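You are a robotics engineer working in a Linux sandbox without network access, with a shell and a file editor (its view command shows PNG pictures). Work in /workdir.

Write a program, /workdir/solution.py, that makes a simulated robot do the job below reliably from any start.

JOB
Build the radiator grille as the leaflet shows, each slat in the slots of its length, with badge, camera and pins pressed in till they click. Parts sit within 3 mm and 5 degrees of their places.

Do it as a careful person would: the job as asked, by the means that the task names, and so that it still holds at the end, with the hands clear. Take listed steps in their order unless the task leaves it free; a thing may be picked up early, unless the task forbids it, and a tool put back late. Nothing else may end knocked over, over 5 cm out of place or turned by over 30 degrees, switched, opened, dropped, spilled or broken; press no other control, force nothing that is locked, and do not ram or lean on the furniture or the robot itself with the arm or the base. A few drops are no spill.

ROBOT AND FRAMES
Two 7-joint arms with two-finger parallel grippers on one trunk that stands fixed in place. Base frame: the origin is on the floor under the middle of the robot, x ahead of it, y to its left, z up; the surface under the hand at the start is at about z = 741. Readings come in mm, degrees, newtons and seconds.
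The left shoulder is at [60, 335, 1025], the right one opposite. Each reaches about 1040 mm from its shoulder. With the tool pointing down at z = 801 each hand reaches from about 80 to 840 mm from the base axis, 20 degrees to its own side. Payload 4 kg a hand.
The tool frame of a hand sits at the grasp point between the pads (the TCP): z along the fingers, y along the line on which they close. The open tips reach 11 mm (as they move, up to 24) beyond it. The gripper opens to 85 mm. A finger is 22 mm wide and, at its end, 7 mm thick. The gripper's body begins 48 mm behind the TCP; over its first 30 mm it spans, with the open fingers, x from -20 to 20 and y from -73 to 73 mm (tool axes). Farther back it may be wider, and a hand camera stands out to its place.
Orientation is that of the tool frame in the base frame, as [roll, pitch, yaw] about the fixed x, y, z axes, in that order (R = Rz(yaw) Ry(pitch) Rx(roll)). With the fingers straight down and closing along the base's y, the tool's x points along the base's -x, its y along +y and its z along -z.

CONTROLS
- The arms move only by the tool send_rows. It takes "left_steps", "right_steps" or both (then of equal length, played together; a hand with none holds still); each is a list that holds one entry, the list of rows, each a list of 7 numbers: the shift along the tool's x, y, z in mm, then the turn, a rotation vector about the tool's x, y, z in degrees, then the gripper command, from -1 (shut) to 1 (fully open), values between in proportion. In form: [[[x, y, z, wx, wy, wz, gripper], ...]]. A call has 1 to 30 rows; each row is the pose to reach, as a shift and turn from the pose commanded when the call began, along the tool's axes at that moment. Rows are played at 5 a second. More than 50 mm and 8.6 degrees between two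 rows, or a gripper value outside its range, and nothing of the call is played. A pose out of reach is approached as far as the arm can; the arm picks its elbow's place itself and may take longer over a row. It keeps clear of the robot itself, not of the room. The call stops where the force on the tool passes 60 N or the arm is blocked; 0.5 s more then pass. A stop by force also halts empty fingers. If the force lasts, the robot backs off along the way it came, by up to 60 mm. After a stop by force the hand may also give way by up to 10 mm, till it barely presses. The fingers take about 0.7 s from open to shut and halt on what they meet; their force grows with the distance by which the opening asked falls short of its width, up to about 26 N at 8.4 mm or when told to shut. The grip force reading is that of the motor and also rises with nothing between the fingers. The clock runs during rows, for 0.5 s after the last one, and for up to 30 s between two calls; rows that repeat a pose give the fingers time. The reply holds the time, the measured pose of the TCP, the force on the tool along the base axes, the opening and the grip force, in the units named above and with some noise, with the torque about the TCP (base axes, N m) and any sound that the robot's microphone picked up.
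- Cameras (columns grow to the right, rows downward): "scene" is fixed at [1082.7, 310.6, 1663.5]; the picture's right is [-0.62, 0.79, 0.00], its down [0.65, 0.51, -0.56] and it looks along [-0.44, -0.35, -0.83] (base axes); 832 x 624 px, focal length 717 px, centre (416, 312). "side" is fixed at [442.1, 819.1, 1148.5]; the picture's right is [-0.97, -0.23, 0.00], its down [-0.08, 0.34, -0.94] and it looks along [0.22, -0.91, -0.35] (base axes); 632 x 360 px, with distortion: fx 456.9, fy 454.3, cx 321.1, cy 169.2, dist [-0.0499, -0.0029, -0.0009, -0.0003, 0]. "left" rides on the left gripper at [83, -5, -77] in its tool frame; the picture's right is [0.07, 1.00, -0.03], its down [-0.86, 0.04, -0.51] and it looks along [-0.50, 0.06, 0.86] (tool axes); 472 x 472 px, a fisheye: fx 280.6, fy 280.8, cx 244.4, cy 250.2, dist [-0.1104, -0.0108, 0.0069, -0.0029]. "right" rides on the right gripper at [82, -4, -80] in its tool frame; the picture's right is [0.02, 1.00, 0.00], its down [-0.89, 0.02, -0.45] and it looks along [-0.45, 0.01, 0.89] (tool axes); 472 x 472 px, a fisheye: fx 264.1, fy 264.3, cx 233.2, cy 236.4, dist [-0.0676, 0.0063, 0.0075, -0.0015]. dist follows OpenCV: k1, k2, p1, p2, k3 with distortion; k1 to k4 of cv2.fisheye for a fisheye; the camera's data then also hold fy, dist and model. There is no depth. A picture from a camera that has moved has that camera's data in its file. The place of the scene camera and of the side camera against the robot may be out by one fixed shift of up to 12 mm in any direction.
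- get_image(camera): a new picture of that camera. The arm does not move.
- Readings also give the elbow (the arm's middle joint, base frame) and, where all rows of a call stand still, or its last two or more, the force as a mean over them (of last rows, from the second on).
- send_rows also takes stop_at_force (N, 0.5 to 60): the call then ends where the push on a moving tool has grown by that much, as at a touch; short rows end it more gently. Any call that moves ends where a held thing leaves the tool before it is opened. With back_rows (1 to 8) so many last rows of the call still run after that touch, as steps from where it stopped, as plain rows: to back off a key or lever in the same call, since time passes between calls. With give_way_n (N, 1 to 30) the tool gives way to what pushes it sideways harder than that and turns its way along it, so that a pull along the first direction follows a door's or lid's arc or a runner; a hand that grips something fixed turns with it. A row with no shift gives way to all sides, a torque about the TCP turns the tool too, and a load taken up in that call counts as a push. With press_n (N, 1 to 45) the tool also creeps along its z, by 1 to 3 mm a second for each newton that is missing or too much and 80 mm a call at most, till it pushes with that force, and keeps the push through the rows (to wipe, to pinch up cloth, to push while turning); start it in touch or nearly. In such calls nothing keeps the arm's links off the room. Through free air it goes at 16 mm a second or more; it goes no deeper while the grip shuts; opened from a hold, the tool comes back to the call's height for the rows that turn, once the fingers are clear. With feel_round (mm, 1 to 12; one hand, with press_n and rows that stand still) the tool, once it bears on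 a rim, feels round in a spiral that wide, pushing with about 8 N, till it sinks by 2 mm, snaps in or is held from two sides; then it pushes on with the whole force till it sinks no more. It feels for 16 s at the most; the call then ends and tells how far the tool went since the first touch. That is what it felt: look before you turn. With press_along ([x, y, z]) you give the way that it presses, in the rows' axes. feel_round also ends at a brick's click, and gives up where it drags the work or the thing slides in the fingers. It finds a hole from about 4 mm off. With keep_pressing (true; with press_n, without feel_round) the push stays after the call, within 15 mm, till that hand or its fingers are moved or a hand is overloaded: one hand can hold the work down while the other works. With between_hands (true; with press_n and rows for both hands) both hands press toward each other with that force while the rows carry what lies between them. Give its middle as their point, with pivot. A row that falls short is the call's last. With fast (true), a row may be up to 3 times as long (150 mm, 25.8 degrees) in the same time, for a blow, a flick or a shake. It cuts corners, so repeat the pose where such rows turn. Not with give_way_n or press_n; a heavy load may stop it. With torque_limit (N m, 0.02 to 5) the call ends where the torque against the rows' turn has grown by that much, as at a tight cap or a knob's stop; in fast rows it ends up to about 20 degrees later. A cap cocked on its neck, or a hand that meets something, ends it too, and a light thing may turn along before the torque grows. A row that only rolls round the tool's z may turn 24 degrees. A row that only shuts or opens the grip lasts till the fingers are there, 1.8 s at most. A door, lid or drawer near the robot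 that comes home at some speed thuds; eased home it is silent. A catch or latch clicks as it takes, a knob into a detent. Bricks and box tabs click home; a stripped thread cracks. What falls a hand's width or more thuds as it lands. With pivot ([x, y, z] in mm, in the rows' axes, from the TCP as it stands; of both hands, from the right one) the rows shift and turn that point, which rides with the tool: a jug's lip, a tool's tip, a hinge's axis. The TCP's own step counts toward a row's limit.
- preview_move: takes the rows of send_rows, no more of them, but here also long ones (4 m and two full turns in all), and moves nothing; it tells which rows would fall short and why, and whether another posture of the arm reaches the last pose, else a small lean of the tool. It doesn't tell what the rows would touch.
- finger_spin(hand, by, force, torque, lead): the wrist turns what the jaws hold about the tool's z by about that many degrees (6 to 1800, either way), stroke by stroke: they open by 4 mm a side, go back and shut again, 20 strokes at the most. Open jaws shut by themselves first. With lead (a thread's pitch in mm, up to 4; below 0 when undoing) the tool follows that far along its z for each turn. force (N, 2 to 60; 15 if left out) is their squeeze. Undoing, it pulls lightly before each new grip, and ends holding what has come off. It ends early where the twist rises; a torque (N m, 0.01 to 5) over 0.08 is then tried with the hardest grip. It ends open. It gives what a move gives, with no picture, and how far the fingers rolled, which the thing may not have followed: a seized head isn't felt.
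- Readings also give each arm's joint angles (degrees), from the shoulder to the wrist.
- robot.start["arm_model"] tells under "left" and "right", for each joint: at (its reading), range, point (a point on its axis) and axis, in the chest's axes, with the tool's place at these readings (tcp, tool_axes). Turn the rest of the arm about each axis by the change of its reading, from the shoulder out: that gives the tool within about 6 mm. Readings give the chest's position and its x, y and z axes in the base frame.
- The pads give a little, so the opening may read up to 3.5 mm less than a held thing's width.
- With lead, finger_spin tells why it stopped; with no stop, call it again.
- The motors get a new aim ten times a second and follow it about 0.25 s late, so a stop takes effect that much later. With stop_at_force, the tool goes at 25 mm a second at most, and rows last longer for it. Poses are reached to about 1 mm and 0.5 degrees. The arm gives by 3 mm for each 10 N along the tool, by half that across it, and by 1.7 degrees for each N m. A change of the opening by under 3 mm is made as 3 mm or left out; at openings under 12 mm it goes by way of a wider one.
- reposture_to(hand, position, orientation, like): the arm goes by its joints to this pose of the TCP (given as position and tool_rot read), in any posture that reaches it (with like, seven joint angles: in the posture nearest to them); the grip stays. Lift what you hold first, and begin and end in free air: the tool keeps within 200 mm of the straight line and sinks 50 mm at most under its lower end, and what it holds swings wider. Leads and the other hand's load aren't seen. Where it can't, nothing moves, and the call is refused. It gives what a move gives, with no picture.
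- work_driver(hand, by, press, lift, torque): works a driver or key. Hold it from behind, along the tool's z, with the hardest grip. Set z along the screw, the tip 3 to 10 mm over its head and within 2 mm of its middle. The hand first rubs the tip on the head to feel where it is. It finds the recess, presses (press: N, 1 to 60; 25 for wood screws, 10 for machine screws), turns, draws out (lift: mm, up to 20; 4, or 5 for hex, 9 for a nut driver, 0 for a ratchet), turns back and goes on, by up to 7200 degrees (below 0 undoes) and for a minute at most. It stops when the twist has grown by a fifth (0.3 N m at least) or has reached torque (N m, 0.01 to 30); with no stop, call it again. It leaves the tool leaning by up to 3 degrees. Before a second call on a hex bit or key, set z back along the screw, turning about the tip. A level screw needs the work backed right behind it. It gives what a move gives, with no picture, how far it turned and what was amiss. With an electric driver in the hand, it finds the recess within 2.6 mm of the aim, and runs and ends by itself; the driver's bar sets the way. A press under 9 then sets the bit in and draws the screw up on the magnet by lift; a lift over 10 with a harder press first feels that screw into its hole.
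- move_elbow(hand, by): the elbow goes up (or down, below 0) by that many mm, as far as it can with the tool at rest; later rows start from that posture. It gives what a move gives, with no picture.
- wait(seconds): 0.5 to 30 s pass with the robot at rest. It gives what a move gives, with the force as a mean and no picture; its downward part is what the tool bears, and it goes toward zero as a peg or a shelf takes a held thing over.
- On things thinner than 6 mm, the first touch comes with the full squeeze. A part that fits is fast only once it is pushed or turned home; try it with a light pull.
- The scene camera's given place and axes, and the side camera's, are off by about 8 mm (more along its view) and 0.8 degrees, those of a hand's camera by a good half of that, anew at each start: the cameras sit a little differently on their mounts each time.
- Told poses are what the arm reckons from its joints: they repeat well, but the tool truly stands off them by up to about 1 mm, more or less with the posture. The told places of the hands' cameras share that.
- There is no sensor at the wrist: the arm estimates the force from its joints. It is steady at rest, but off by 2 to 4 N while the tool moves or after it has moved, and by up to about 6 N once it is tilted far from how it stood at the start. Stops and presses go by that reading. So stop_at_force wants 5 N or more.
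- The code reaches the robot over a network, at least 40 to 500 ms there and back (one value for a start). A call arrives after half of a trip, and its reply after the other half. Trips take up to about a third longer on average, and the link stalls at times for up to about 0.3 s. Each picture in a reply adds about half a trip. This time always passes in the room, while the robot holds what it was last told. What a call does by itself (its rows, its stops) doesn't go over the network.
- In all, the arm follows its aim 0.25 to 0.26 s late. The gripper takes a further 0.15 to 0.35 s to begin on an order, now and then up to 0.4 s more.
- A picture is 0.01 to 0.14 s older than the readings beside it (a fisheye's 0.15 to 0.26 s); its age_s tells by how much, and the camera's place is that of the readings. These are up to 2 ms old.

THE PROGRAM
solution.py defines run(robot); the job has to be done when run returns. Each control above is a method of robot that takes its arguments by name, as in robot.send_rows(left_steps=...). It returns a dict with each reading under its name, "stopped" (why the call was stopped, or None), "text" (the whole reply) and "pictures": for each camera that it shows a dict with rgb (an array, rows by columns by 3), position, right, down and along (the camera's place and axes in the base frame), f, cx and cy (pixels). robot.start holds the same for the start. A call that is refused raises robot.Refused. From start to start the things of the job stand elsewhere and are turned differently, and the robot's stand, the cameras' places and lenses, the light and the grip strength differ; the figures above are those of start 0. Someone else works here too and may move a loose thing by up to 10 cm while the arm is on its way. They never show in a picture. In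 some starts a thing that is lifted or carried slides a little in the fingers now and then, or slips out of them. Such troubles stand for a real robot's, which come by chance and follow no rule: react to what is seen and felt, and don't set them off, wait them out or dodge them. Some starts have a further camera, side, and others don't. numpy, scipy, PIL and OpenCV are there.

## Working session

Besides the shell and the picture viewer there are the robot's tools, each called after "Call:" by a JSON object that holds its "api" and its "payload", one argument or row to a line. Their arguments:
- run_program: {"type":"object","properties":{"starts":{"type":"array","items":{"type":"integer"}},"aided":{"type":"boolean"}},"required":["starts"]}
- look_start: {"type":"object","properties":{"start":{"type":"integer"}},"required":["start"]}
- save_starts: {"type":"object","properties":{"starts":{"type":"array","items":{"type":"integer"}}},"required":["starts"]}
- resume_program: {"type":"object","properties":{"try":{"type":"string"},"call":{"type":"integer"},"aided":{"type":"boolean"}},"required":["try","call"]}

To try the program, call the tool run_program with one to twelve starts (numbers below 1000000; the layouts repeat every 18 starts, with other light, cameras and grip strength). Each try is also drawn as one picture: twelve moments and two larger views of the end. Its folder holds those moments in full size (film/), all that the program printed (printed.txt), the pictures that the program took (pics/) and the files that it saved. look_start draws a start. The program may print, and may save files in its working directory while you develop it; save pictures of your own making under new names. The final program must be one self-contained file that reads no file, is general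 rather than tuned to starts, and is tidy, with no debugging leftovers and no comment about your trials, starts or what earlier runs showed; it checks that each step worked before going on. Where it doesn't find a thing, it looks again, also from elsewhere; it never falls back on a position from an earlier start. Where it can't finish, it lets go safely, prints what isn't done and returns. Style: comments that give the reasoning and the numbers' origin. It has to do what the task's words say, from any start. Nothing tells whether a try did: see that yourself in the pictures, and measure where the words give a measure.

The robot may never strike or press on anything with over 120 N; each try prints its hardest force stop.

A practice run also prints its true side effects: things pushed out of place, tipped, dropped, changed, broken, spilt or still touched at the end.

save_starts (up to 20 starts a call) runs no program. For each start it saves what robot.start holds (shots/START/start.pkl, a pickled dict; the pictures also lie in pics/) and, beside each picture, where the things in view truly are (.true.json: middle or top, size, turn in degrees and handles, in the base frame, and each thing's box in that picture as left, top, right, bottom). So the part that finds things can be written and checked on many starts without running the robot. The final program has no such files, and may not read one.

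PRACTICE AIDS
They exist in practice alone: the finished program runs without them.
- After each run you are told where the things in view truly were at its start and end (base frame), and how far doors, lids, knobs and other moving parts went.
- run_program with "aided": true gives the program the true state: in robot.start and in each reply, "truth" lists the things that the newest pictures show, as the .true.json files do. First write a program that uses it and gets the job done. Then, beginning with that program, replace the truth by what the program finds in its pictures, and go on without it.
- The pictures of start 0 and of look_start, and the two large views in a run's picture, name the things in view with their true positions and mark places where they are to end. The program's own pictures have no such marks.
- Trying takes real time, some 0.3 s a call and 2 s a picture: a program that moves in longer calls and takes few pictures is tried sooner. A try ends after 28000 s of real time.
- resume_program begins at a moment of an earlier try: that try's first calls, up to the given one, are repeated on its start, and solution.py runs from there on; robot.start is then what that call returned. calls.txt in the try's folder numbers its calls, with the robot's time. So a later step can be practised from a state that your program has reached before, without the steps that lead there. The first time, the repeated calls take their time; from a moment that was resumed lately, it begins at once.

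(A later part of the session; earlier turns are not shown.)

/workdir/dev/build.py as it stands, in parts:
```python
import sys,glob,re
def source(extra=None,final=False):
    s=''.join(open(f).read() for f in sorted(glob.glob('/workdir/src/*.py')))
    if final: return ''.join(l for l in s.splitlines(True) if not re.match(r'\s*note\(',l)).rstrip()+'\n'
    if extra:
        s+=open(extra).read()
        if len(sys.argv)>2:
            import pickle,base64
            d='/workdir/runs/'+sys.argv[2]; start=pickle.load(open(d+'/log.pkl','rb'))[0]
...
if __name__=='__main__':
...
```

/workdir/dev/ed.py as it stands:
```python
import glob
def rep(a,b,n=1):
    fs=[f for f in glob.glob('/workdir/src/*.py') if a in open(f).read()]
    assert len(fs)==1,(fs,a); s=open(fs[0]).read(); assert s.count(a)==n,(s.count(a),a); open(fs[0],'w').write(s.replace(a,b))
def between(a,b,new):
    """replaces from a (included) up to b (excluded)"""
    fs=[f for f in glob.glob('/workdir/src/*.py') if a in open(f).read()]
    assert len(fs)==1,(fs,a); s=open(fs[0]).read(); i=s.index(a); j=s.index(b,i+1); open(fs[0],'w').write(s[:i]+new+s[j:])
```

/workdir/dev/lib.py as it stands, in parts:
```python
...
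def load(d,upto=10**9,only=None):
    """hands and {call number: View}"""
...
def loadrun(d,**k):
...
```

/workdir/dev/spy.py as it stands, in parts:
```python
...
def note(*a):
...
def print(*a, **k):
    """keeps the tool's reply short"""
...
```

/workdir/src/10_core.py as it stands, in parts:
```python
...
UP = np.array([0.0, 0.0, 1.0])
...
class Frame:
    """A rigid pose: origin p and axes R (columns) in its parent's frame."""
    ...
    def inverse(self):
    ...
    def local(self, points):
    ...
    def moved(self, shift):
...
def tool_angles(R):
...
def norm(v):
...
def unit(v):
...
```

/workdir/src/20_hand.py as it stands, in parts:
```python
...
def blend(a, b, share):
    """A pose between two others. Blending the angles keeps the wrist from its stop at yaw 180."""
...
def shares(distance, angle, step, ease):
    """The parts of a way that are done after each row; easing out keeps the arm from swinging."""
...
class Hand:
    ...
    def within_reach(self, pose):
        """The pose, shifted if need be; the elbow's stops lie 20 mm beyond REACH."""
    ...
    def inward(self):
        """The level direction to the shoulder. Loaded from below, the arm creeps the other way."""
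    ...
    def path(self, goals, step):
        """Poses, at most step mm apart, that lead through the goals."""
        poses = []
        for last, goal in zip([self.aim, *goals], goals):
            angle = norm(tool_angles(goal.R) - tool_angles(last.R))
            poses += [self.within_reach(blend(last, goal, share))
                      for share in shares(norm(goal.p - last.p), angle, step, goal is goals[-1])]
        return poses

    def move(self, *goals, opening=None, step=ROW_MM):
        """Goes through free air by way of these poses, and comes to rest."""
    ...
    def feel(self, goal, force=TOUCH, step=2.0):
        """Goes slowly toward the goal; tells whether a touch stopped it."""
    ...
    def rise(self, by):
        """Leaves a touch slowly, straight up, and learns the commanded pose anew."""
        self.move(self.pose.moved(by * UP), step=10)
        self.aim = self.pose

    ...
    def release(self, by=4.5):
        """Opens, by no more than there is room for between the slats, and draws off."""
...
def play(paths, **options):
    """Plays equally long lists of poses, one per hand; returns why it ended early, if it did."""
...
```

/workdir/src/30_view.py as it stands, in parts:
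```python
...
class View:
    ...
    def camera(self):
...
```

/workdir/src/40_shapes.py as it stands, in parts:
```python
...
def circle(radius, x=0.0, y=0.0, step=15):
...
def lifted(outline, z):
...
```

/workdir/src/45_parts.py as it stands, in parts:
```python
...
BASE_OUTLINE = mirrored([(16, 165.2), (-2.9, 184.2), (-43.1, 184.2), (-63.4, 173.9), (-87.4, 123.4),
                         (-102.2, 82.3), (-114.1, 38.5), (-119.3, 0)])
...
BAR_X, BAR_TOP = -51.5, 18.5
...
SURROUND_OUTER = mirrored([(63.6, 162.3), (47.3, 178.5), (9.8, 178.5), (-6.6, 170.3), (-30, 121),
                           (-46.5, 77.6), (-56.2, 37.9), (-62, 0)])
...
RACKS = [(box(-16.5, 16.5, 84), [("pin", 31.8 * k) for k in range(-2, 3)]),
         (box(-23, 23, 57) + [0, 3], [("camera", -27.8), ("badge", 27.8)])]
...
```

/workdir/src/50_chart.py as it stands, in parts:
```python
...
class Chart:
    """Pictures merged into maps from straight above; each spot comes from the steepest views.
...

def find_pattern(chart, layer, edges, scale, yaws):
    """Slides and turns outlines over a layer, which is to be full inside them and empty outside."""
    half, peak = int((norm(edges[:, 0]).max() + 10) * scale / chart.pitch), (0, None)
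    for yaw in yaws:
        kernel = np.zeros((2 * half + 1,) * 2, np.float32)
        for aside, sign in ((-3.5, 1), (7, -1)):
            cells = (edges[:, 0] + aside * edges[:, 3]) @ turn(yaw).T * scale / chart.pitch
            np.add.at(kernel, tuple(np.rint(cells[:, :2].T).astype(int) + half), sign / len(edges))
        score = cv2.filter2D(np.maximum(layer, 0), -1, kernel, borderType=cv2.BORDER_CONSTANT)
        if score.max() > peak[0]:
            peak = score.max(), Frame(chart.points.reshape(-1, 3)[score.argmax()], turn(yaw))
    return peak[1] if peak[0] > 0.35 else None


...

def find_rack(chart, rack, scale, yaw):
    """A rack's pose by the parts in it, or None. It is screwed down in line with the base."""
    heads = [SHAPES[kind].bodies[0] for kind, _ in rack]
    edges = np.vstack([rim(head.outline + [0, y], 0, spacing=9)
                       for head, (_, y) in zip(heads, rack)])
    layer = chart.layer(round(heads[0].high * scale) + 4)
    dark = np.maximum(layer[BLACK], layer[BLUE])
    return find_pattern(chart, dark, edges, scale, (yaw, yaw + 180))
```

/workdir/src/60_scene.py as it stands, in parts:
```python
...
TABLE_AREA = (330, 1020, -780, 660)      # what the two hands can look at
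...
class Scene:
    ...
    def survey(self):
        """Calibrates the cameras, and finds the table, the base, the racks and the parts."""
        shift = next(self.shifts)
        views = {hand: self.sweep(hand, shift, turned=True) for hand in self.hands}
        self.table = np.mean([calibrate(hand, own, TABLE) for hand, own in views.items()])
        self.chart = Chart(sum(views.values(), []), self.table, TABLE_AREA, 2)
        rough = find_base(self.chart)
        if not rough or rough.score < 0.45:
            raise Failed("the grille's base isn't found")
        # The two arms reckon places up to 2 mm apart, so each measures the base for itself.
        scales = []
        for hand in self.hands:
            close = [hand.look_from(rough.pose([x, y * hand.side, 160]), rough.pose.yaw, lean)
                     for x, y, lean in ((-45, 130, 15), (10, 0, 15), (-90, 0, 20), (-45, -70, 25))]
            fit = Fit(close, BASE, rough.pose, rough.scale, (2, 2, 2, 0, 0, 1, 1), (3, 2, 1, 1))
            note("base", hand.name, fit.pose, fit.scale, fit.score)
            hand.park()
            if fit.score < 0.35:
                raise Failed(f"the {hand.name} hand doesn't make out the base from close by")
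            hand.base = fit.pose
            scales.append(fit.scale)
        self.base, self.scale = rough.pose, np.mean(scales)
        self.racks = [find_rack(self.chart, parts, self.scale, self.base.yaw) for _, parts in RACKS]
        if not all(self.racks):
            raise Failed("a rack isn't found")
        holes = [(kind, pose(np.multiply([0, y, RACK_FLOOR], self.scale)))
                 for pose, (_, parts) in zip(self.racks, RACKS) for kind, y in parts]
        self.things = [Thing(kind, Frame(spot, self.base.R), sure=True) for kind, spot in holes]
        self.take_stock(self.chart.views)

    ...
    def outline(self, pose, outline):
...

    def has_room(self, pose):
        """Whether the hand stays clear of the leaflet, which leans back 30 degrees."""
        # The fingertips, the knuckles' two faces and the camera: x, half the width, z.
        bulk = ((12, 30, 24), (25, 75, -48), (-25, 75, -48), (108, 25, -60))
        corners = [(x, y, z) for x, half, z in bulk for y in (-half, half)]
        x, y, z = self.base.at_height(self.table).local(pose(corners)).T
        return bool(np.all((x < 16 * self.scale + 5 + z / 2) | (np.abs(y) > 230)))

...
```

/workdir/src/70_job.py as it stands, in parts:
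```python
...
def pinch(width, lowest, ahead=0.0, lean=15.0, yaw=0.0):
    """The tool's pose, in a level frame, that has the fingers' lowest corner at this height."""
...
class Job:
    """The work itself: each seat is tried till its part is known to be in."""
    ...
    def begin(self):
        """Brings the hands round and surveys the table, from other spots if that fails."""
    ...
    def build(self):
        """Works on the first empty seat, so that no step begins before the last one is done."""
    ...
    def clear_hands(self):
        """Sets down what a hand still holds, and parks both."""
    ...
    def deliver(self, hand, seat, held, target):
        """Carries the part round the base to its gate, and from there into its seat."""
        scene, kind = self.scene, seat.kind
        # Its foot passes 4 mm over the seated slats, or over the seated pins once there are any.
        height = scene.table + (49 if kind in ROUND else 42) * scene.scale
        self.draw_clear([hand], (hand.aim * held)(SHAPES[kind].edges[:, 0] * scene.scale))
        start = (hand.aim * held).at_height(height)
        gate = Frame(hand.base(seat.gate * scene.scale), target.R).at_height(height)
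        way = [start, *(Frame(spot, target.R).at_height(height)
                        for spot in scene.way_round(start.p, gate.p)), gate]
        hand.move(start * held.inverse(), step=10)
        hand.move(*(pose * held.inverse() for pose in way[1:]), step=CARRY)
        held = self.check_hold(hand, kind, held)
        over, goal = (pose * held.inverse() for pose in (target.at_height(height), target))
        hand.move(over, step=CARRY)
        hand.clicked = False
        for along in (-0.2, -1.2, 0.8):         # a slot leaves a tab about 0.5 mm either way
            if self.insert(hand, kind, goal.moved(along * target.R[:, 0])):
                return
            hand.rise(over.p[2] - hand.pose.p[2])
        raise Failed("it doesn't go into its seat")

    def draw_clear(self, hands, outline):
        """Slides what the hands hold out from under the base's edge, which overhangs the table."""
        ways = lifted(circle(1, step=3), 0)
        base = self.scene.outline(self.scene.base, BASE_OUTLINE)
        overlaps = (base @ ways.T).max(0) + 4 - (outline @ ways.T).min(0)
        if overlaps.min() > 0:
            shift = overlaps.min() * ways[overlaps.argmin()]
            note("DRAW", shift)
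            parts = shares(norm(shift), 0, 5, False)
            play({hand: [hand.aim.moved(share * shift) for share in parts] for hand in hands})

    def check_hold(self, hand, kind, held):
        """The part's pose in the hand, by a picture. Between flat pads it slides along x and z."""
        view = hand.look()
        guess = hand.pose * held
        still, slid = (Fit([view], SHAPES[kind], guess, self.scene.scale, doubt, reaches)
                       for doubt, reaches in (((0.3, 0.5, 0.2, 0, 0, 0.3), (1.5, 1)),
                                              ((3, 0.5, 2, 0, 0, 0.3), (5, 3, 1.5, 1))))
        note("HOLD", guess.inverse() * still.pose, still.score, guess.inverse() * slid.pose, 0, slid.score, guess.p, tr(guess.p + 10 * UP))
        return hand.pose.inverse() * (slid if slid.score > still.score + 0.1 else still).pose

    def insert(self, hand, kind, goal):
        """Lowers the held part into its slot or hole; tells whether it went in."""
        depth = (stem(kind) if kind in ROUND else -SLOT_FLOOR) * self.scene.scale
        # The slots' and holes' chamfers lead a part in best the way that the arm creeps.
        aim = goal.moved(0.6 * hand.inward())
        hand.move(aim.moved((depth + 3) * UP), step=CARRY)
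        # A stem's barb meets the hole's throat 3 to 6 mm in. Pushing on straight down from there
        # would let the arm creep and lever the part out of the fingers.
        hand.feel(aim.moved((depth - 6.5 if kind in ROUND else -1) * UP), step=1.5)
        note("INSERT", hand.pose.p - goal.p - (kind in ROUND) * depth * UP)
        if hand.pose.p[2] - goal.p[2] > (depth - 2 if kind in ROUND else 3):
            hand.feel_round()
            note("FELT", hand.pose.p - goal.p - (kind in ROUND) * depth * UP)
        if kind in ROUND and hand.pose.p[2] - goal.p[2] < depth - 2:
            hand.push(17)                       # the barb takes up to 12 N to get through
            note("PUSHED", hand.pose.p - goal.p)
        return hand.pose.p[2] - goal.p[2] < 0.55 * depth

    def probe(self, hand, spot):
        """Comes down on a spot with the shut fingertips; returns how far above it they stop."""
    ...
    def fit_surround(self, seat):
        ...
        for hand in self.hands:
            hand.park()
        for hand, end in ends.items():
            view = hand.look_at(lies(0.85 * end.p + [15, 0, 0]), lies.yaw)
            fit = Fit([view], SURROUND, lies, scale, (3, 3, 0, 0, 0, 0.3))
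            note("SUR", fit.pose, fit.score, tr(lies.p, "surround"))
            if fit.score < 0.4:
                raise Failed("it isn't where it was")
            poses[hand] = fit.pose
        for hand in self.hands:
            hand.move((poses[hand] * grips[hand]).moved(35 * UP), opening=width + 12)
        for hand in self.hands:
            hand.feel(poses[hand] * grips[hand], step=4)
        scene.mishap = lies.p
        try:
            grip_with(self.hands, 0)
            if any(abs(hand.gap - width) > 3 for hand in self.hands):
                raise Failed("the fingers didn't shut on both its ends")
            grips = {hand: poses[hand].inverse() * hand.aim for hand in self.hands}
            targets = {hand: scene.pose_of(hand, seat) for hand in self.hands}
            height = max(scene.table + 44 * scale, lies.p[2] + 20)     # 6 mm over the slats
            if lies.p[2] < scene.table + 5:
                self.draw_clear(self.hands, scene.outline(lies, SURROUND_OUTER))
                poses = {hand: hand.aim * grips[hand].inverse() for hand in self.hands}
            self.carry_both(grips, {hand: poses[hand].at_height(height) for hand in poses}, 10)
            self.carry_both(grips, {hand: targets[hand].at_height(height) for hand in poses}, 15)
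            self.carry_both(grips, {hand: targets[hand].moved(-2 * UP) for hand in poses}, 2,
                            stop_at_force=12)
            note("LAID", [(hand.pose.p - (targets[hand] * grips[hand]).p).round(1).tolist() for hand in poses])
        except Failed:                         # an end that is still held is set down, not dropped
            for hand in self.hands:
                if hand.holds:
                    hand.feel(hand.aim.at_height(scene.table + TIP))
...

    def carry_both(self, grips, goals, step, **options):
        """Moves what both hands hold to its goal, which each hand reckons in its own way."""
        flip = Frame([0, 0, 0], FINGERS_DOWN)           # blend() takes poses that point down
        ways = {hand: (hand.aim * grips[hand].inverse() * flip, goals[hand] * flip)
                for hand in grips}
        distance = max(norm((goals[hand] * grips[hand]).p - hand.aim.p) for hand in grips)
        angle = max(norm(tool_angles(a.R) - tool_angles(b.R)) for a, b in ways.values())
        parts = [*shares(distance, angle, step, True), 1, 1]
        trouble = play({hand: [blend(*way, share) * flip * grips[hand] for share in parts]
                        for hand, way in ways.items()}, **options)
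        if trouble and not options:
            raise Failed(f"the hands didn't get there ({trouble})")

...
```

```bash
cd /workdir; cat > dev/yaws.py <<'E'
import pickle,sys,glob,os
for d in sorted(x for a in sys.argv[1:] for x in glob.glob('/workdir/runs/'+a)):
    if not os.path.exists(d+'/log.pkl'): continue
    s,c=pickle.load(open(d+'/log.pkl','rb')); last={}; out=[]
    for i,(n,k,r) in enumerate(c):
        T=r.get('truth') or []; T=T['things'] if isinstance(T,dict) else T
        for t in T:
            if t['name'] in('ring badge','front camera'):
                l=last.get(t['name'])
                if l and 2<=abs(t['yaw']-l['yaw']) and t['tilt']<10 and l['tilt']<10: out.append((i+1,t['name'][-6:],t['yaw']-l['yaw'],l['centre'][2],t['centre'][2],k.get('stop_at_force'),r.get('heard','')[:12]))
                last[t['name']]=t
    if out: print(d[-12:],out[:4])
E
python dev/yaws.py '02[3-6]*'; python - <<'E'
import pickle
for s in (228,):
    st=pickle.load(open(f'/workdir/runs/033_start{s}/state.pkl','rb')); print([r[0] for r in st['racks']],st['rough'][0])
import glob,numpy as np
L=[]
for f in sorted(glob.glob('/workdir/runs/03[23]*/state.pkl')):
    st=pickle.load(open(f,'rb')); p,R=st['rough']; print(f[-13:-10],[((r[0]-p)@R)[:2].round().tolist() for r in st['racks']],round(st['S'],2),end='; ')
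E
```

```text
/024_start24 [(406, 'camera', -2.0, 787.0, 787.0, None, '')]
/024_start29 [(509, 'camera', -10.0, 790.0, 790.0, None, '')]
/024_start32 [(429, ' badge', -3.0, 772.0, 772.0, None, '')]
s/024_start8 [(447, 'camera', -28.0, 773.0, 773.0, None, '')]
/025_start30 [(909, 'camera', -2.0, 756.0, 753.0, None, '')]
026_start100 [(624, 'camera', -5.0, 777.0, 777.0, None, '')]
026_start109 [(709, 'camera', 3.0, 765.0, 765.0, None, '')]
[array([ 720.        , -372.        ,  741.71619417]), array([ 972.        , -158.        ,  741.71619417])] [742.69478368 -51.3331592  765.85028783]
216 [[-26.0, -318.0], [-25.0, 291.0]] 1.01; 217 [[-29.0, -318.0], [-29.0, 290.0]] 1.09; 218 [[-26.0, -317.0], [-26.0, 291.0]] 1.01; 219 [[-27.0, -318.0], [-25.0, 291.0]] 1.0; 220 [[-34.0, -319.0], [-33.0, 291.0]] 1.16; 221 [[-26.0, -320.0], [-26.0, 291.0]] 1.01; 222 [[-33.0, -318.0], [-33.0, 290.0]] 1.13; 223 [[-27.0, -317.0], [-26.0, 291.0]] 1.01; 224 [[-31.0, -319.0], [-32.0, 291.0]] 1.12; 225 [[-27.0, -318.0], [-26.0, 290.0]] 1.01; 226 [[-26.0, -320.0], [-27.0, 290.0]] 1.01; 227 [[-32.0, -318.0], [-33.0, 291.0]] 1.16; 228 [[-29.0, -320.0], [227.0, -111.0]] 1.08; 229 [[-29.0, -318.0], [-29.0, 291.0]] 1.08; 230 [[-33.0, -318.0], [-33.0, 290.0]] 1.16; 231 [[-33.0, -321.0], [-33.0, 290.0]] 1.16; 232 [[-29.0, -318.0], [-29.0, 290.0]] 1.08; 233 [[-31.0, -317.0], [-29.0, 292.0]] 1.1; 
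```

```bash
cd /workdir && for a in "024_start29 506-510" "024_start32 426-430" "024_start8 444-448" "026_start100 621-625"; do python dev/calls.py $a | cut -c1-170; echo; done
```

```text
506 left 7 {'stop_at_force': 10.0} t 1095.4 [657.4, -78.4, 819.7] [-180.0, -15.0, -2.6] F [-0.3, -1.6, -0.6] T [0.26, 0.12, 0.2] gap 18.7 
507 left 20 {'press_n': 17} t 1100.0 [656.9, -78.1, 815.0] [179.4, -16.0, -2.5] F [0.7, -1.5, 16.8] T [0.47, 0.23, 0.27] gap 18.7 
508 left 3 {} t 1102.4 [656.6, -78.0, 815.2] [179.4, -16.0, -2.5] F [1.7, -2.1, -1.8] T [0.42, 0.29, 0.22] gap 23.1 
509 left 6 {} t 1104.2 [653.7, -75.4, 833.4] [179.9, -14.9, -2.7] F [0.5, -3.6, -2.7] T [0.6, 0.12, 0.19] gap 23.1 
510 left 5 {} t 1105.7 [671.1, -84.0, 861.4] [179.9, -14.9, -2.7] F [0.5, -1.7, -0.8] T [0.35, 0.16, 0.21] gap 0.0 

426 left 7 {'stop_at_force': 10.0} t 966.6 [715.5, -29.0, 802.3] [-180.0, -14.9, 1.1] F [1.4, 1.2, -0.1] T [-0.03, 0.1, 0.09] gap 42.1 
427 left 20 {'press_n': 17} t 971.3 [714.9, -29.0, 798.1] [179.6, -15.8, 1.3] F [0.5, 0.3, 16.8] T [0.04, 0.03, 0.04] gap 42.1 
428 left 3 {} t 973.5 [715.2, -28.8, 797.5] [179.6, -15.8, 1.3] F [-0.1, 0.8, -0.1] T [-0.11, -0.09, 0.06] gap 46.8 
429 left 6 {} t 975.4 [710.6, -26.0, 814.9] [-179.9, -15.2, 1.1] F [2.1, -0.2, -0.8] T [0.12, 0.24, 0.08] gap 46.8 
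430 left 5 {} t 977.1 [726.4, -33.9, 841.3] [179.8, -14.7, 1.2] F [1.4, 1.7, 0.1] T [-0.28, 0.08, 0.02] gap 0.0 

444 left 7 {'stop_at_force': 10.0} t 989.8 [662.5, 6.6, 801.6] [-180.0, -15.1, 4.3] F [0.5, -2.1, 1.7] T [0.24, 0.19, 0.11] gap 18.0 
445 left 20 {'press_n': 17} t 994.4 [662.3, 6.4, 796.9] [179.7, -15.9, 4.4] F [-0.5, -2.2, 16.9] T [0.23, 0.08, 0.04] gap 18.0 
446 left 3 {} t 996.5 [662.5, 6.5, 796.8] [179.7, -15.9, 4.3] F [-0.6, -0.5, 0.5] T [0.18, -0.05, 0.1] gap 22.0 
447 left 6 {} t 998.3 [659.3, 9.0, 817.4] [-179.8, -15.1, 4.2] F [0.4, 1.2, -1.0] T [0.06, 0.09, -0.19] gap 22.0 
448 left 5 {} t 1000.0 [677.9, 3.1, 844.8] [179.7, -14.9, 4.3] F [0.7, 0.3, 1.0] T [0.26, 0.13, 0.0] gap 0.0 

621 left 5 {} t 1331.2 [681.0, -82.9, 815.6] [-180.0, -15.2, 4.9] F [0.2, 1.0, 1.7] T [-0.22, -0.09, -0.1] gap 16.4 
622 left 7 {'stop_at_force': 10.0} t 1333.3 [681.6, -83.2, 805.4] [-180.0, -15.2, 4.9] F [-0.5, -0.4, 2.5] T [0.02, -0.08, 0.08] gap 16.4 
623 left 20 {'stop_at_force': 17} t 1336.8 [681.0, -82.6, 802.6] [179.5, -15.3, 4.8] F [0.5, 0.6, 2.1] T [0.03, -0.14, 0.11] gap 16.4 stopped in row 14 (left hand): the f
624 left 3 {} t 1338.5 [680.1, -82.2, 802.8] [179.8, -14.9, 4.7] F [-0.7, -0.2, 0.1] T [0.03, 0.05, -0.01] gap 25.2 
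625 left 6 {} t 1340.4 [679.7, -82.2, 837.5] [180.0, -14.5, 4.6] F [-0.9, 0.5, 0.6] T [-0.05, -0.16, -0.06] gap 25.2 
```

```bash
cd /workdir && cat > dev/spring.py <<'E'
import pickle,sys,glob,os,numpy as np
for d in sorted(x for a in sys.argv[1:] for x in glob.glob('/workdir/runs/'+a)):
    s,c=pickle.load(open(d+'/log.pkl','rb')); out=[]
    for i,(n,k,r) in enumerate(c):
        if k.get('stop_at_force')==17:
            h='left' if 'left_steps' in k else 'right'; P=lambda j:np.array(c[j][2][h+'_position'])
            j=next(j for j in range(i+1,i+5) if c[j][2][h+'_finger_gap']>r[h+'_finger_gap']+3)
            out.append(f"{h[0]} in{(P(i)-P(i-1)).round(1)} sp{((P(j)+P(j+1))/2-P(j-1))[:2].round(1)} F{(np.array(c[j-1][2][h+'_force'])-c[j][2][h+'_force'])[:2].round(1)} {'snap' in r.get('heard','')}")
    print(d[-3:],' | '.join(out[-2:]))
E
python dev/spring.py '032*' '033*'
```

```text
216 l in[ 0.1  0.  -4.2] sp[-1.4 -0.2] F[ 3.1 -1.5] True | l in[ 0.1  0.5 -2.8] sp[-2.   0.6] F[-0.1  1.9] True
217 l in[-1.6  0.4 -8.4] sp[-0.6  0.4] F[-0.1 -1. ] True | l in[-1.6 -0.3 -3.3] sp[0.4 0.6] F[1.5 0.9] False
218 l in[-1.4  0.  -7.8] sp[-0.4  1.3] F[-0.4  0.4] True | l in[-1.6  0.3 -7.5] sp[-0.1  1.5] F[ 1.6 -1.8] True
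219 l in[ 0.  -0.1 -2.6] sp[0.8 0.7] F[-1.2 -0.5] False | l in[-0.4  0.3 -3.3] sp[-2.2  0.8] F[ 1.6 -1.8] True
220 l in[-1.6  0.6 -7.7] sp[-0.2  0.2] F[ 0.9 -1. ] False | l in[-1.6  0.3 -9.1] sp[0.7 1.9] F[ 0.6 -2.7] True
221 l in[-0.7  0.1 -3.7] sp[-1.4  1.4] F[ 2.2 -0.5] False | l in[-0.3  0.3 -4.6] sp[-0.2  0.9] F[ 0.6 -2.3] True
222 l in[-0.3 -0.3 -5.6] sp[-2.1  2.4] F[ 2.7 -3.7] True | l in[-1.3  0.4 -8.7] sp[-1.2  1.4] F[ 0.5 -0.8] True
223 l in[-1.   0.1 -3.9] sp[-0.6  0.5] F[ 0.  -2.1] False | l in[-0.7 -0.3 -4. ] sp[-1.2  1. ] F[ 1. -2.] True
224 l in[-0.9  0.2 -2.9] sp[-0.2  1.1] F[1.4 0.4] False | l in[-1.4  0.9 -9.6] sp[ 0.2 -0.4] F[-0.9 -0.2] True
225 l in[-0.6 -0.3 -4.2] sp[-0.5  0.8] F[-2.5  0.7] False | l in[-1.3  0.3 -8.3] sp[0.  1.3] F[-0.3  0.5] False
226 l in[-0.5 -0.2 -3.1] sp[-0.7 -0.7] F[-0.1 -0.7] False | l in[-1.2 -0.1 -3.1] sp[0.2 1.7] F[ 0.4 -1. ] False
227 l in[-0.8  0.2 -4.6] sp[-1.2  0.6] F[ 0.9 -0.5] False | l in[-0.4 -0.2 -5.3] sp[-0.6  2.2] F[ 1.4 -1.5] True
228 l in[-0.4  0.1 -0.2] sp[0.4 0.1] F[ 0.  -0.2] False | l in[-0.9  0.1 -3.6] sp[-0.2  1.1] F[ 0.1 -1.2] False
229 l in[-0.3  0.  -4.1] sp[0.1 2.2] F[ 2.8 -3.6] True | l in[-0.7 -0.1 -2.5] sp[-0.4  1.4] F[-0.2 -0.5] False
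230 l in[-0.7 -0.1 -3.4] sp[-1.6  1.9] F[ 1.8 -0.2] False | l in[-0.5  0.3 -4.7] sp[-0.1  0.8] F[-0.6 -4. ] TrueTraceback (most recent call last):
  File "/workdir/dev/spring.py", line 7, in <module>
    j=next(j for j in range(i+1,i+5) if c[j][2][h+'_finger_gap']>r[h+'_finger_gap']+3)
StopIteration
```

```bash
cd /workdir && cp -r src /tmp/src_033 && python - <<'E'
import sys; sys.path.insert(0,'dev')
from ed import *
between('''            angle = norm(tool_angles(goal.R) - tool_angles(last.R))''','''        return poses
''','''            # The way bulges round what is out of reach, so its fastest stretch sets the count.
            way = [self.within_reach(blend(last, goal, k / 16)) for k in range(17)]
            bits = [a.inverse() * b for a, b in zip(way, way[1:])]
            distance = 16 * max(norm(bit.p) for bit in bits)
            angle = 16 * np.degrees(Rotation.from_matrix([bit.R for bit in bits]).magnitude().max())
            poses += [self.within_reach(blend(last, goal, share))
                      for share in shares(distance, angle, step, goal is goals[-1])]
''')
rep('''        """Leaves a touch slowly, straight up, and learns the commanded pose anew."""
        self.move(self.pose.moved(by * UP), step=10)
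''','''        """Leaves a touch slowly, up along the pads, and learns the commanded pose anew."""
        across = self.pose.R[:, 1]
        self.move(self.pose.moved(by * unit(UP - across[2] * across)), step=10)
''')
rep('''            note("PUSHED", hand.pose.p - goal.p)
''','''            note("PUSHED", hand.pose.p - goal.p)
            # The slant leaves the arm strained by about 1 mm, which would spin the part on release.
            hand.move(hand.aim.moved(-hand.inward()))
''')
# racks
rep('def find_pattern(chart, layer, edges, scale, yaws):','def find_pattern(chart, layer, edges, scale, yaws, where=True):')
rep('''        score = cv2.filter2D(np.maximum(layer, 0), -1, kernel, borderType=cv2.BORDER_CONSTANT)
''','''        score = cv2.filter2D(np.maximum(layer, 0), -1, kernel, borderType=cv2.BORDER_CONSTANT)
        score *= where
''')
rep('def find_rack(chart, rack, scale, yaw):','def find_rack(chart, rack, scale, base):')
rep('''    return find_pattern(chart, dark, edges, scale, (yaw, yaw + 180))
''','''    # Only the strips beside the base count: the leaflet's drawings of the parts look the same.
    x, y, _ = np.moveaxis(base.local(chart.points) / scale, -1, 0)
    beside = (np.abs(x - BAR_X) < 90) & (np.abs(y) > BASE_OUTLINE[:, 1].max() + 40)
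    return find_pattern(chart, dark, edges, scale, (base.yaw, base.yaw + 180), beside)
''')
rep('self.scale, self.base.yaw) for _, parts in RACKS]','self.scale, self.base) for _, parts in RACKS]')
# drawing clear
rep('''    def has_room(self, pose):''','''    def way_out(self, points):
        """The least shift that brings the points 4 mm out from under the base's overhang."""
        ways = lifted(circle(1, step=3), 0)
        base = self.outline(self.base, BASE_OUTLINE)
        overlaps = (base @ ways.T).max(0) + 4 - (points @ ways.T).min(0)
        return max(overlaps.min(), 0) * ways[overlaps.argmin()]

    def has_room(self, pose):''')
between('    def draw_clear(self, hands, outline):','    def check_hold(','''    def draw_clear(self, hand, outline):
        """Slides what the hand holds out from under the base's edge, so that it can be lifted."""
        shift = self.scene.way_out(outline)
        if shift.any():
            note("DRAW", shift)
            hand.move(hand.aim.moved(shift), step=5)

''')
rep('self.draw_clear([hand], ','self.draw_clear(hand, ',2)
rep('''            if lies.p[2] < scene.table + 5:
                self.draw_clear(self.hands, scene.outline(lies, SURROUND_OUTER))
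                poses = {hand: hand.aim * grips[hand].inverse() for hand in self.hands}
''','')
rep('''            poses[hand] = fit.pose
''','''            poses[hand] = fit.pose
        overlap = norm(scene.way_out(scene.outline(lies, SURROUND_OUTER)))
        if overlap and lies.p[2] < scene.table + 5:
            self.pull_out(poses, overlap)
            return
''')
rep('''    def carry_both(self''','''    def pull_out(self, poses, overlap):
        """Slides the surround out from under the base's edge, after which it is looked for anew.

        It can sit tighter there than the pads hold, so the shut fingers hook into its opening.
        """
        scale, hooks = self.scene.scale, {}
        for hand, pose in poses.items():
            hooks[hand] = pose * Frame(np.multiply([15, 120 * hand.side, 0], scale)) * pinch(0, 3, 0, 0)
            hand.move(hooks[hand].moved(40 * UP), opening=0)
            if hand.feel(hooks[hand], step=4):
                hooks[hand] = hand.aim.moved(2 * UP)
        way, far = -pose.R[:, 0], overlap + 17 * scale     # the hooks have some 14 mm of play
        for pull in np.arange(5, far + 36, 5):             # 36 mm more strain an arm by 50 N
            goals = {hand: hook.moved(pull * way) for hand, hook in hooks.items()}
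            if play({hand: [goal] * 2 for hand, goal in goals.items()}):
                break
            for hand, goal in goals.items():
                hand.aim = goal
            note("PULL", pull, far, [((h.pose.p - hooks[h].p).round(1).tolist(), h.force.round().tolist()) for h in hooks])
            if all((hand.pose.p - hook.p) @ way > far for hand, hook in hooks.items()):
                break
        play({hand: [blend(hand.aim, hand.pose.moved(-3 * way), k / 6) for k in range(1, 7)]
              for hand in hooks})
        for hand in hooks:
            hand.rise(40)

    def carry_both(self''')
rep('''            hooks[hand] = pose * Frame(np.multiply([15, 120 * hand.side, 0], scale)) * pinch(0, 3, 0, 0)
''','''            hooks[hand] = pose * Frame([0, 120 * scale * hand.side, 0]) * pinch(0, 3, 15 * scale, 0)
''')
E
cat > dev/x2.py <<'E'

def run(robot):
    """surround only"""
    job = Job(robot); job.begin()
    job.seats[:] = [s for s in job.seats if s.kind == 'surround']
    job.build(); job.clear_hands(); print('The grille: surround is on')
E
python dev/build.py dev/x2.py; cat > dev/t_rack.py <<'E'
import sys; sys.path.insert(0,'/workdir/dev')
from lib import *
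for pat in sys.argv[1:]:
  for d in sorted(glob.glob('/workdir/runs/'+pat)):
    if not os.path.exists(d+'/log.pkl'): continue
    r,H,V,st=loadrun(d,upto=60); b=Frame(*st['rough'])
    ch=Chart([v for v in V.values() if v.camera.p[2]>925],st['table'],TABLE_AREA,2)
    fs=[find_rack(ch,p,st['S'],b) for _,p in RACKS]; print(d[-3:],[(*b.local(f.p)[:2].round().astype(int).tolist(),) for f in fs],round(fs[1].yaw-b.yaw),end='; ')
E
python dev/t_rack.py '026*' '032*' '033*'
```

```text
2060 lines
100 [(-27, -319), (-26, 291)] 0; 101 [(-34, -318), (-31, 290)] 0; 102 [(-31, -318), (-28, 290)] 0; 104 [(-33, -319), (-33, 291)] 0; 105 [(-33, -319), (-33, 292)] 0; 106 [(-29, -319), (-29, 291)] 0; 107 [(-32, -318), (-29, 291)] 0; 108 [(-26, -318), (-25, 289)] 0; 109 [(-29, -317), (-30, 291)] 0; 216 [(-26, -318), (-25, 291)] 0; 217 [(-29, -318), (-29, 290)] 0; 218 [(-26, -317), (-26, 291)] 0; 219 [(-27, -318), (-25, 291)] 0; 220 [(-34, -319), (-33, 291)] 0; 221 [(-26, -320), (-26, 291)] 0; 222 [(-33, -318), (-33, 290)] 0; 223 [(-27, -317), (-26, 291)] 0; 224 [(-31, -319), (-32, 291)] 0; 225 [(-27, -318), (-26, 290)] 0; 226 [(-26, -320), (-27, 290)] 0; 227 [(-32, -318), (-33, 291)] 0; 228 [(-29, -320), (-29, 290)] 0; 229 [(-29, -318), (-29, 291)] 0; 230 [(-33, -318), (-33, 290)] 0; 231 [(-33, -321), (-33, 290)] 0; 232 [(-29, -318), (-29, 290)] 0; 233 [(-31, -317), (-29, 292)] 0; 
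```

Call:
{"api": "run_program", "payload": {
  "starts": [17,35,233,53],
  "aided": true
}}

```text
start 17: the program ran to its end; ended at 937 s after 484 calls; force stops 0; side effects: none; picture: runs/036_start17/film.png
truly, at the start (base frame, mm): longest slat middle [808.0, 235.0, 760.0], turned -76.0 degrees; longest slat middle [473.0, -371.0, 760.0], turned -100.0 degrees; long slat middle [512.0, 213.0, 760.0], turned -84.0 degrees; long slat middle [561.0, 133.0, 760.0], turned -90.0 degrees; medium slat middle [741.0, -476.0, 760.0], turned -82.0 degrees; medium slat middle [570.0, -494.0, 760.0], turned -130.0 degrees; short slat middle [625.0, 186.0, 760.0], turned -83.0 degrees; short slat middle [559.0, -348.0, 760.0], turned -77.0 degrees; shortest slat middle [735.0, 336.0, 760.0], turned -94.0 degrees; shortest slat middle [590.0, -371.0, 760.0], turned -85.0 degrees; centre bar middle [509.0, 339.0, 757.0], turned -119.0 degrees; grille surround middle [522.0, -84.0, 753.0], turned -94.0 degrees; ring badge middle [709.0, 231.0, 764.0], turned -94.0 degrees; front camera middle [705.0, 171.0, 766.0], turned -94.0 degrees; push pin middle [673.0, -336.0, 769.0], turned -94.0 degrees; push pin middle [671.0, -371.0, 769.0], turned -94.0 degrees
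truly, at the end (base frame, mm): longest slat middle [808.0, 235.0, 760.0], turned -76.0 degrees; longest slat middle [473.0, -371.0, 760.0], turned -100.0 degrees; long slat middle [512.0, 213.0, 760.0], turned -84.0 degrees; long slat middle [564.0, 137.0, 760.0], turned -94.0 degrees; medium slat middle [741.0, -476.0, 760.0], turned -82.0 degrees; medium slat middle [570.0, -494.0, 760.0], turned -130.0 degrees; short slat middle [625.0, 186.0, 760.0], turned -83.0 degrees; short slat middle [559.0, -348.0, 760.0], turned -77.0 degrees; shortest slat middle [735.0, 336.0, 760.0], turned -94.0 degrees; shortest slat middle [590.0, -371.0, 760.0], turned -85.0 degrees; centre bar middle [509.0, 339.0, 757.0], turned -119.0 degrees; grille surround middle [662.0, -87.0, 780.0], turned -94.0 degrees; ring badge middle [709.0, 231.0, 764.0], turned -94.0 degrees; front camera middle [705.0, 171.0, 766.0], turned -94.0 degrees; push pin middle [673.0, -336.0, 769.0], turned -94.0 degrees; push pin middle [671.0, -371.0, 769.0], turned -94.0 degrees
The grille: surround is on

start 35: the program ran to its end; ended at 424 s after 216 calls; force stops 0; side effects: none; picture: runs/036_start35/film.png
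truly, at the start (base frame, mm): longest slat middle [808.0, 235.0, 760.0], turned -76.0 degrees; longest slat middle [473.0, -371.0, 760.0], turned -100.0 degrees; long slat middle [512.0, 213.0, 760.0], turned -84.0 degrees; long slat middle [561.0, 133.0, 760.0], turned -90.0 degrees; medium slat middle [741.0, -476.0, 760.0], turned -82.0 degrees; medium slat middle [570.0, -494.0, 760.0], turned -130.0 degrees; short slat middle [625.0, 186.0, 760.0], turned -83.0 degrees; short slat middle [559.0, -348.0, 760.0], turned -77.0 degrees; shortest slat middle [735.0, 336.0, 760.0], turned -94.0 degrees; shortest slat middle [590.0, -371.0, 760.0], turned -85.0 degrees; centre bar middle [509.0, 339.0, 757.0], turned -119.0 degrees; grille surround middle [522.0, -84.0, 753.0], turned -94.0 degrees; ring badge middle [709.0, 231.0, 764.0], turned -94.0 degrees; front camera middle [705.0, 171.0, 766.0], turned -94.0 degrees; push pin middle [673.0, -336.0, 769.0], turned -94.0 degrees; push pin middle [671.0, -371.0, 769.0], turned -94.0 degrees
truly, at the end (base frame, mm): longest slat middle [808.0, 235.0, 760.0], turned -76.0 degrees; longest slat middle [473.0, -371.0, 760.0], turned -100.0 degrees; long slat middle [512.0, 213.0, 760.0], turned -84.0 degrees; long slat middle [561.0, 133.0, 760.0], turned -90.0 degrees; medium slat middle [741.0, -476.0, 760.0], turned -82.0 degrees; medium slat middle [570.0, -494.0, 760.0], turned -130.0 degrees; short slat middle [625.0, 186.0, 760.0], turned -83.0 degrees; short slat middle [559.0, -348.0, 760.0], turned -77.0 degrees; shortest slat middle [735.0, 336.0, 760.0], turned -94.0 degrees; shortest slat middle [590.0, -371.0, 760.0], turned -85.0 degrees; centre bar middle [509.0, 339.0, 757.0], turned -119.0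 degrees; grille surround middle [663.0, -87.0, 780.0], turned -94.0 degrees; ring badge middle [709.0, 231.0, 764.0], turned -94.0 degrees; front camera middle [705.0, 171.0, 766.0], turned -94.0 degrees; push pin middle [673.0, -336.0, 769.0], turned -94.0 degrees; push pin middle [671.0, -371.0, 769.0], turned -94.0 degrees
The grille: surround is on

start 233: the program ran to its end; ended at 308 s after 158 calls; force stops 0; side effects: none; picture: runs/036_start233/film.png
truly, at the start (base frame, mm): longest slat middle [808.0, 235.0, 760.0], turned -76.0 degrees; longest slat middle [473.0, -371.0, 760.0], turned -100.0 degrees; long slat middle [512.0, 213.0, 760.0], turned -84.0 degrees; long slat middle [561.0, 133.0, 760.0], turned -90.0 degrees; medium slat middle [741.0, -476.0, 760.0], turned -82.0 degrees; medium slat middle [570.0, -494.0, 760.0], turned -130.0 degrees; short slat middle [625.0, 186.0, 760.0], turned -83.0 degrees; short slat middle [559.0, -348.0, 760.0], turned -77.0 degrees; shortest slat middle [735.0, 336.0, 760.0], turned -94.0 degrees; shortest slat middle [590.0, -371.0, 760.0], turned -85.0 degrees; centre bar middle [509.0, 339.0, 757.0], turned -119.0 degrees; grille surround middle [522.0, -84.0, 753.0], turned -94.0 degrees; ring badge middle [709.0, 231.0, 764.0], turned -94.0 degrees; front camera middle [706.0, 171.0, 766.0], turned -94.0 degrees; push pin middle [673.0, -336.0, 769.0], turned -94.0 degrees; push pin middle [671.0, -371.0, 769.0], turned -94.0 degrees
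truly, at the end (base frame, mm): longest slat middle [808.0, 235.0, 760.0], turned -76.0 degrees; longest slat middle [473.0, -371.0, 760.0], turned -100.0 degrees; long slat middle [512.0, 213.0, 760.0], turned -84.0 degrees; long slat middle [561.0, 133.0, 760.0], turned -90.0 degrees; medium slat middle [741.0, -476.0, 760.0], turned -82.0 degrees; medium slat middle [570.0, -494.0, 760.0], turned -130.0 degrees; short slat middle [625.0, 186.0, 760.0], turned -83.0 degrees; short slat middle [559.0, -348.0, 760.0], turned -77.0 degrees; shortest slat middle [735.0, 336.0, 760.0], turned -94.0 degrees; shortest slat middle [590.0, -371.0, 760.0], turned -85.0 degrees; centre bar middle [509.0, 339.0, 757.0], turned -119.0 degrees; grille surround middle [662.0, -88.0, 780.0], turned -94.0 degrees; ring badge middle [709.0, 231.0, 764.0], turned -94.0 degrees; front camera middle [706.0, 171.0, 766.0], turned -94.0 degrees; push pin middle [673.0, -336.0, 769.0], turned -94.0 degrees; push pin middle [671.0, -371.0, 769.0], turned -94.0 degrees
The grille: surround is on

start 53: the program ran to its end; ended at 701 s after 392 calls; force stops 0; side effects: none; picture: runs/036_start53/film.png
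truly, at the start (base frame, mm): longest slat middle [808.0, 235.0, 760.0], turned -76.0 degrees; longest slat middle [473.0, -371.0, 760.0], turned -100.0 degrees; long slat middle [512.0, 213.0, 760.0], turned -84.0 degrees; long slat middle [561.0, 133.0, 760.0], turned -90.0 degrees; medium slat middle [741.0, -476.0, 760.0], turned -82.0 degrees; medium slat middle [570.0, -494.0, 760.0], turned -130.0 degrees; short slat middle [625.0, 186.0, 760.0], turned -83.0 degrees; short slat middle [559.0, -348.0, 760.0], turned -77.0 degrees; shortest slat middle [735.0, 336.0, 760.0], turned -94.0 degrees; shortest slat middle [590.0, -371.0, 760.0], turned -85.0 degrees; centre bar middle [509.0, 339.0, 757.0], turned -119.0 degrees; grille surround middle [522.0, -84.0, 753.0], turned -94.0 degrees; ring badge middle [709.0, 231.0, 764.0], turned -94.0 degrees; front camera middle [705.0, 171.0, 766.0], turned -94.0 degrees; push pin middle [673.0, -336.0, 769.0], turned -94.0 degrees; push pin middle [671.0, -371.0, 769.0], turned -94.0 degrees
truly, at the end (base frame, mm): longest slat middle [808.0, 235.0, 760.0], turned -76.0 degrees; longest slat middle [473.0, -371.0, 760.0], turned -100.0 degrees; long slat middle [512.0, 213.0, 760.0], turned -84.0 degrees; long slat middle [561.0, 149.0, 753.0], turned -90.0 degrees; medium slat middle [741.0, -476.0, 760.0], turned -82.0 degrees; medium slat middle [570.0, -494.0, 760.0], turned -130.0 degrees; short slat middle [625.0, 186.0, 760.0], turned -83.0 degrees; short slat middle [559.0, -348.0, 760.0], turned -77.0 degrees; shortest slat middle [735.0, 336.0, 760.0], turned -94.0 degrees; shortest slat middle [590.0, -371.0, 760.0], turned -85.0 degrees; centre bar middle [509.0, 339.0, 757.0], turned -119.0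 degrees; grille surround middle [663.0, -88.0, 780.0], turned -94.0 degrees; ring badge middle [709.0, 231.0, 764.0], turned -94.0 degrees; front camera middle [705.0, 171.0, 766.0], turned -94.0 degrees; push pin middle [673.0, -336.0, 769.0], turned -94.0 degrees; push pin middle [671.0, -371.0, 769.0], turned -94.0 degrees
The grille: surround is on
```

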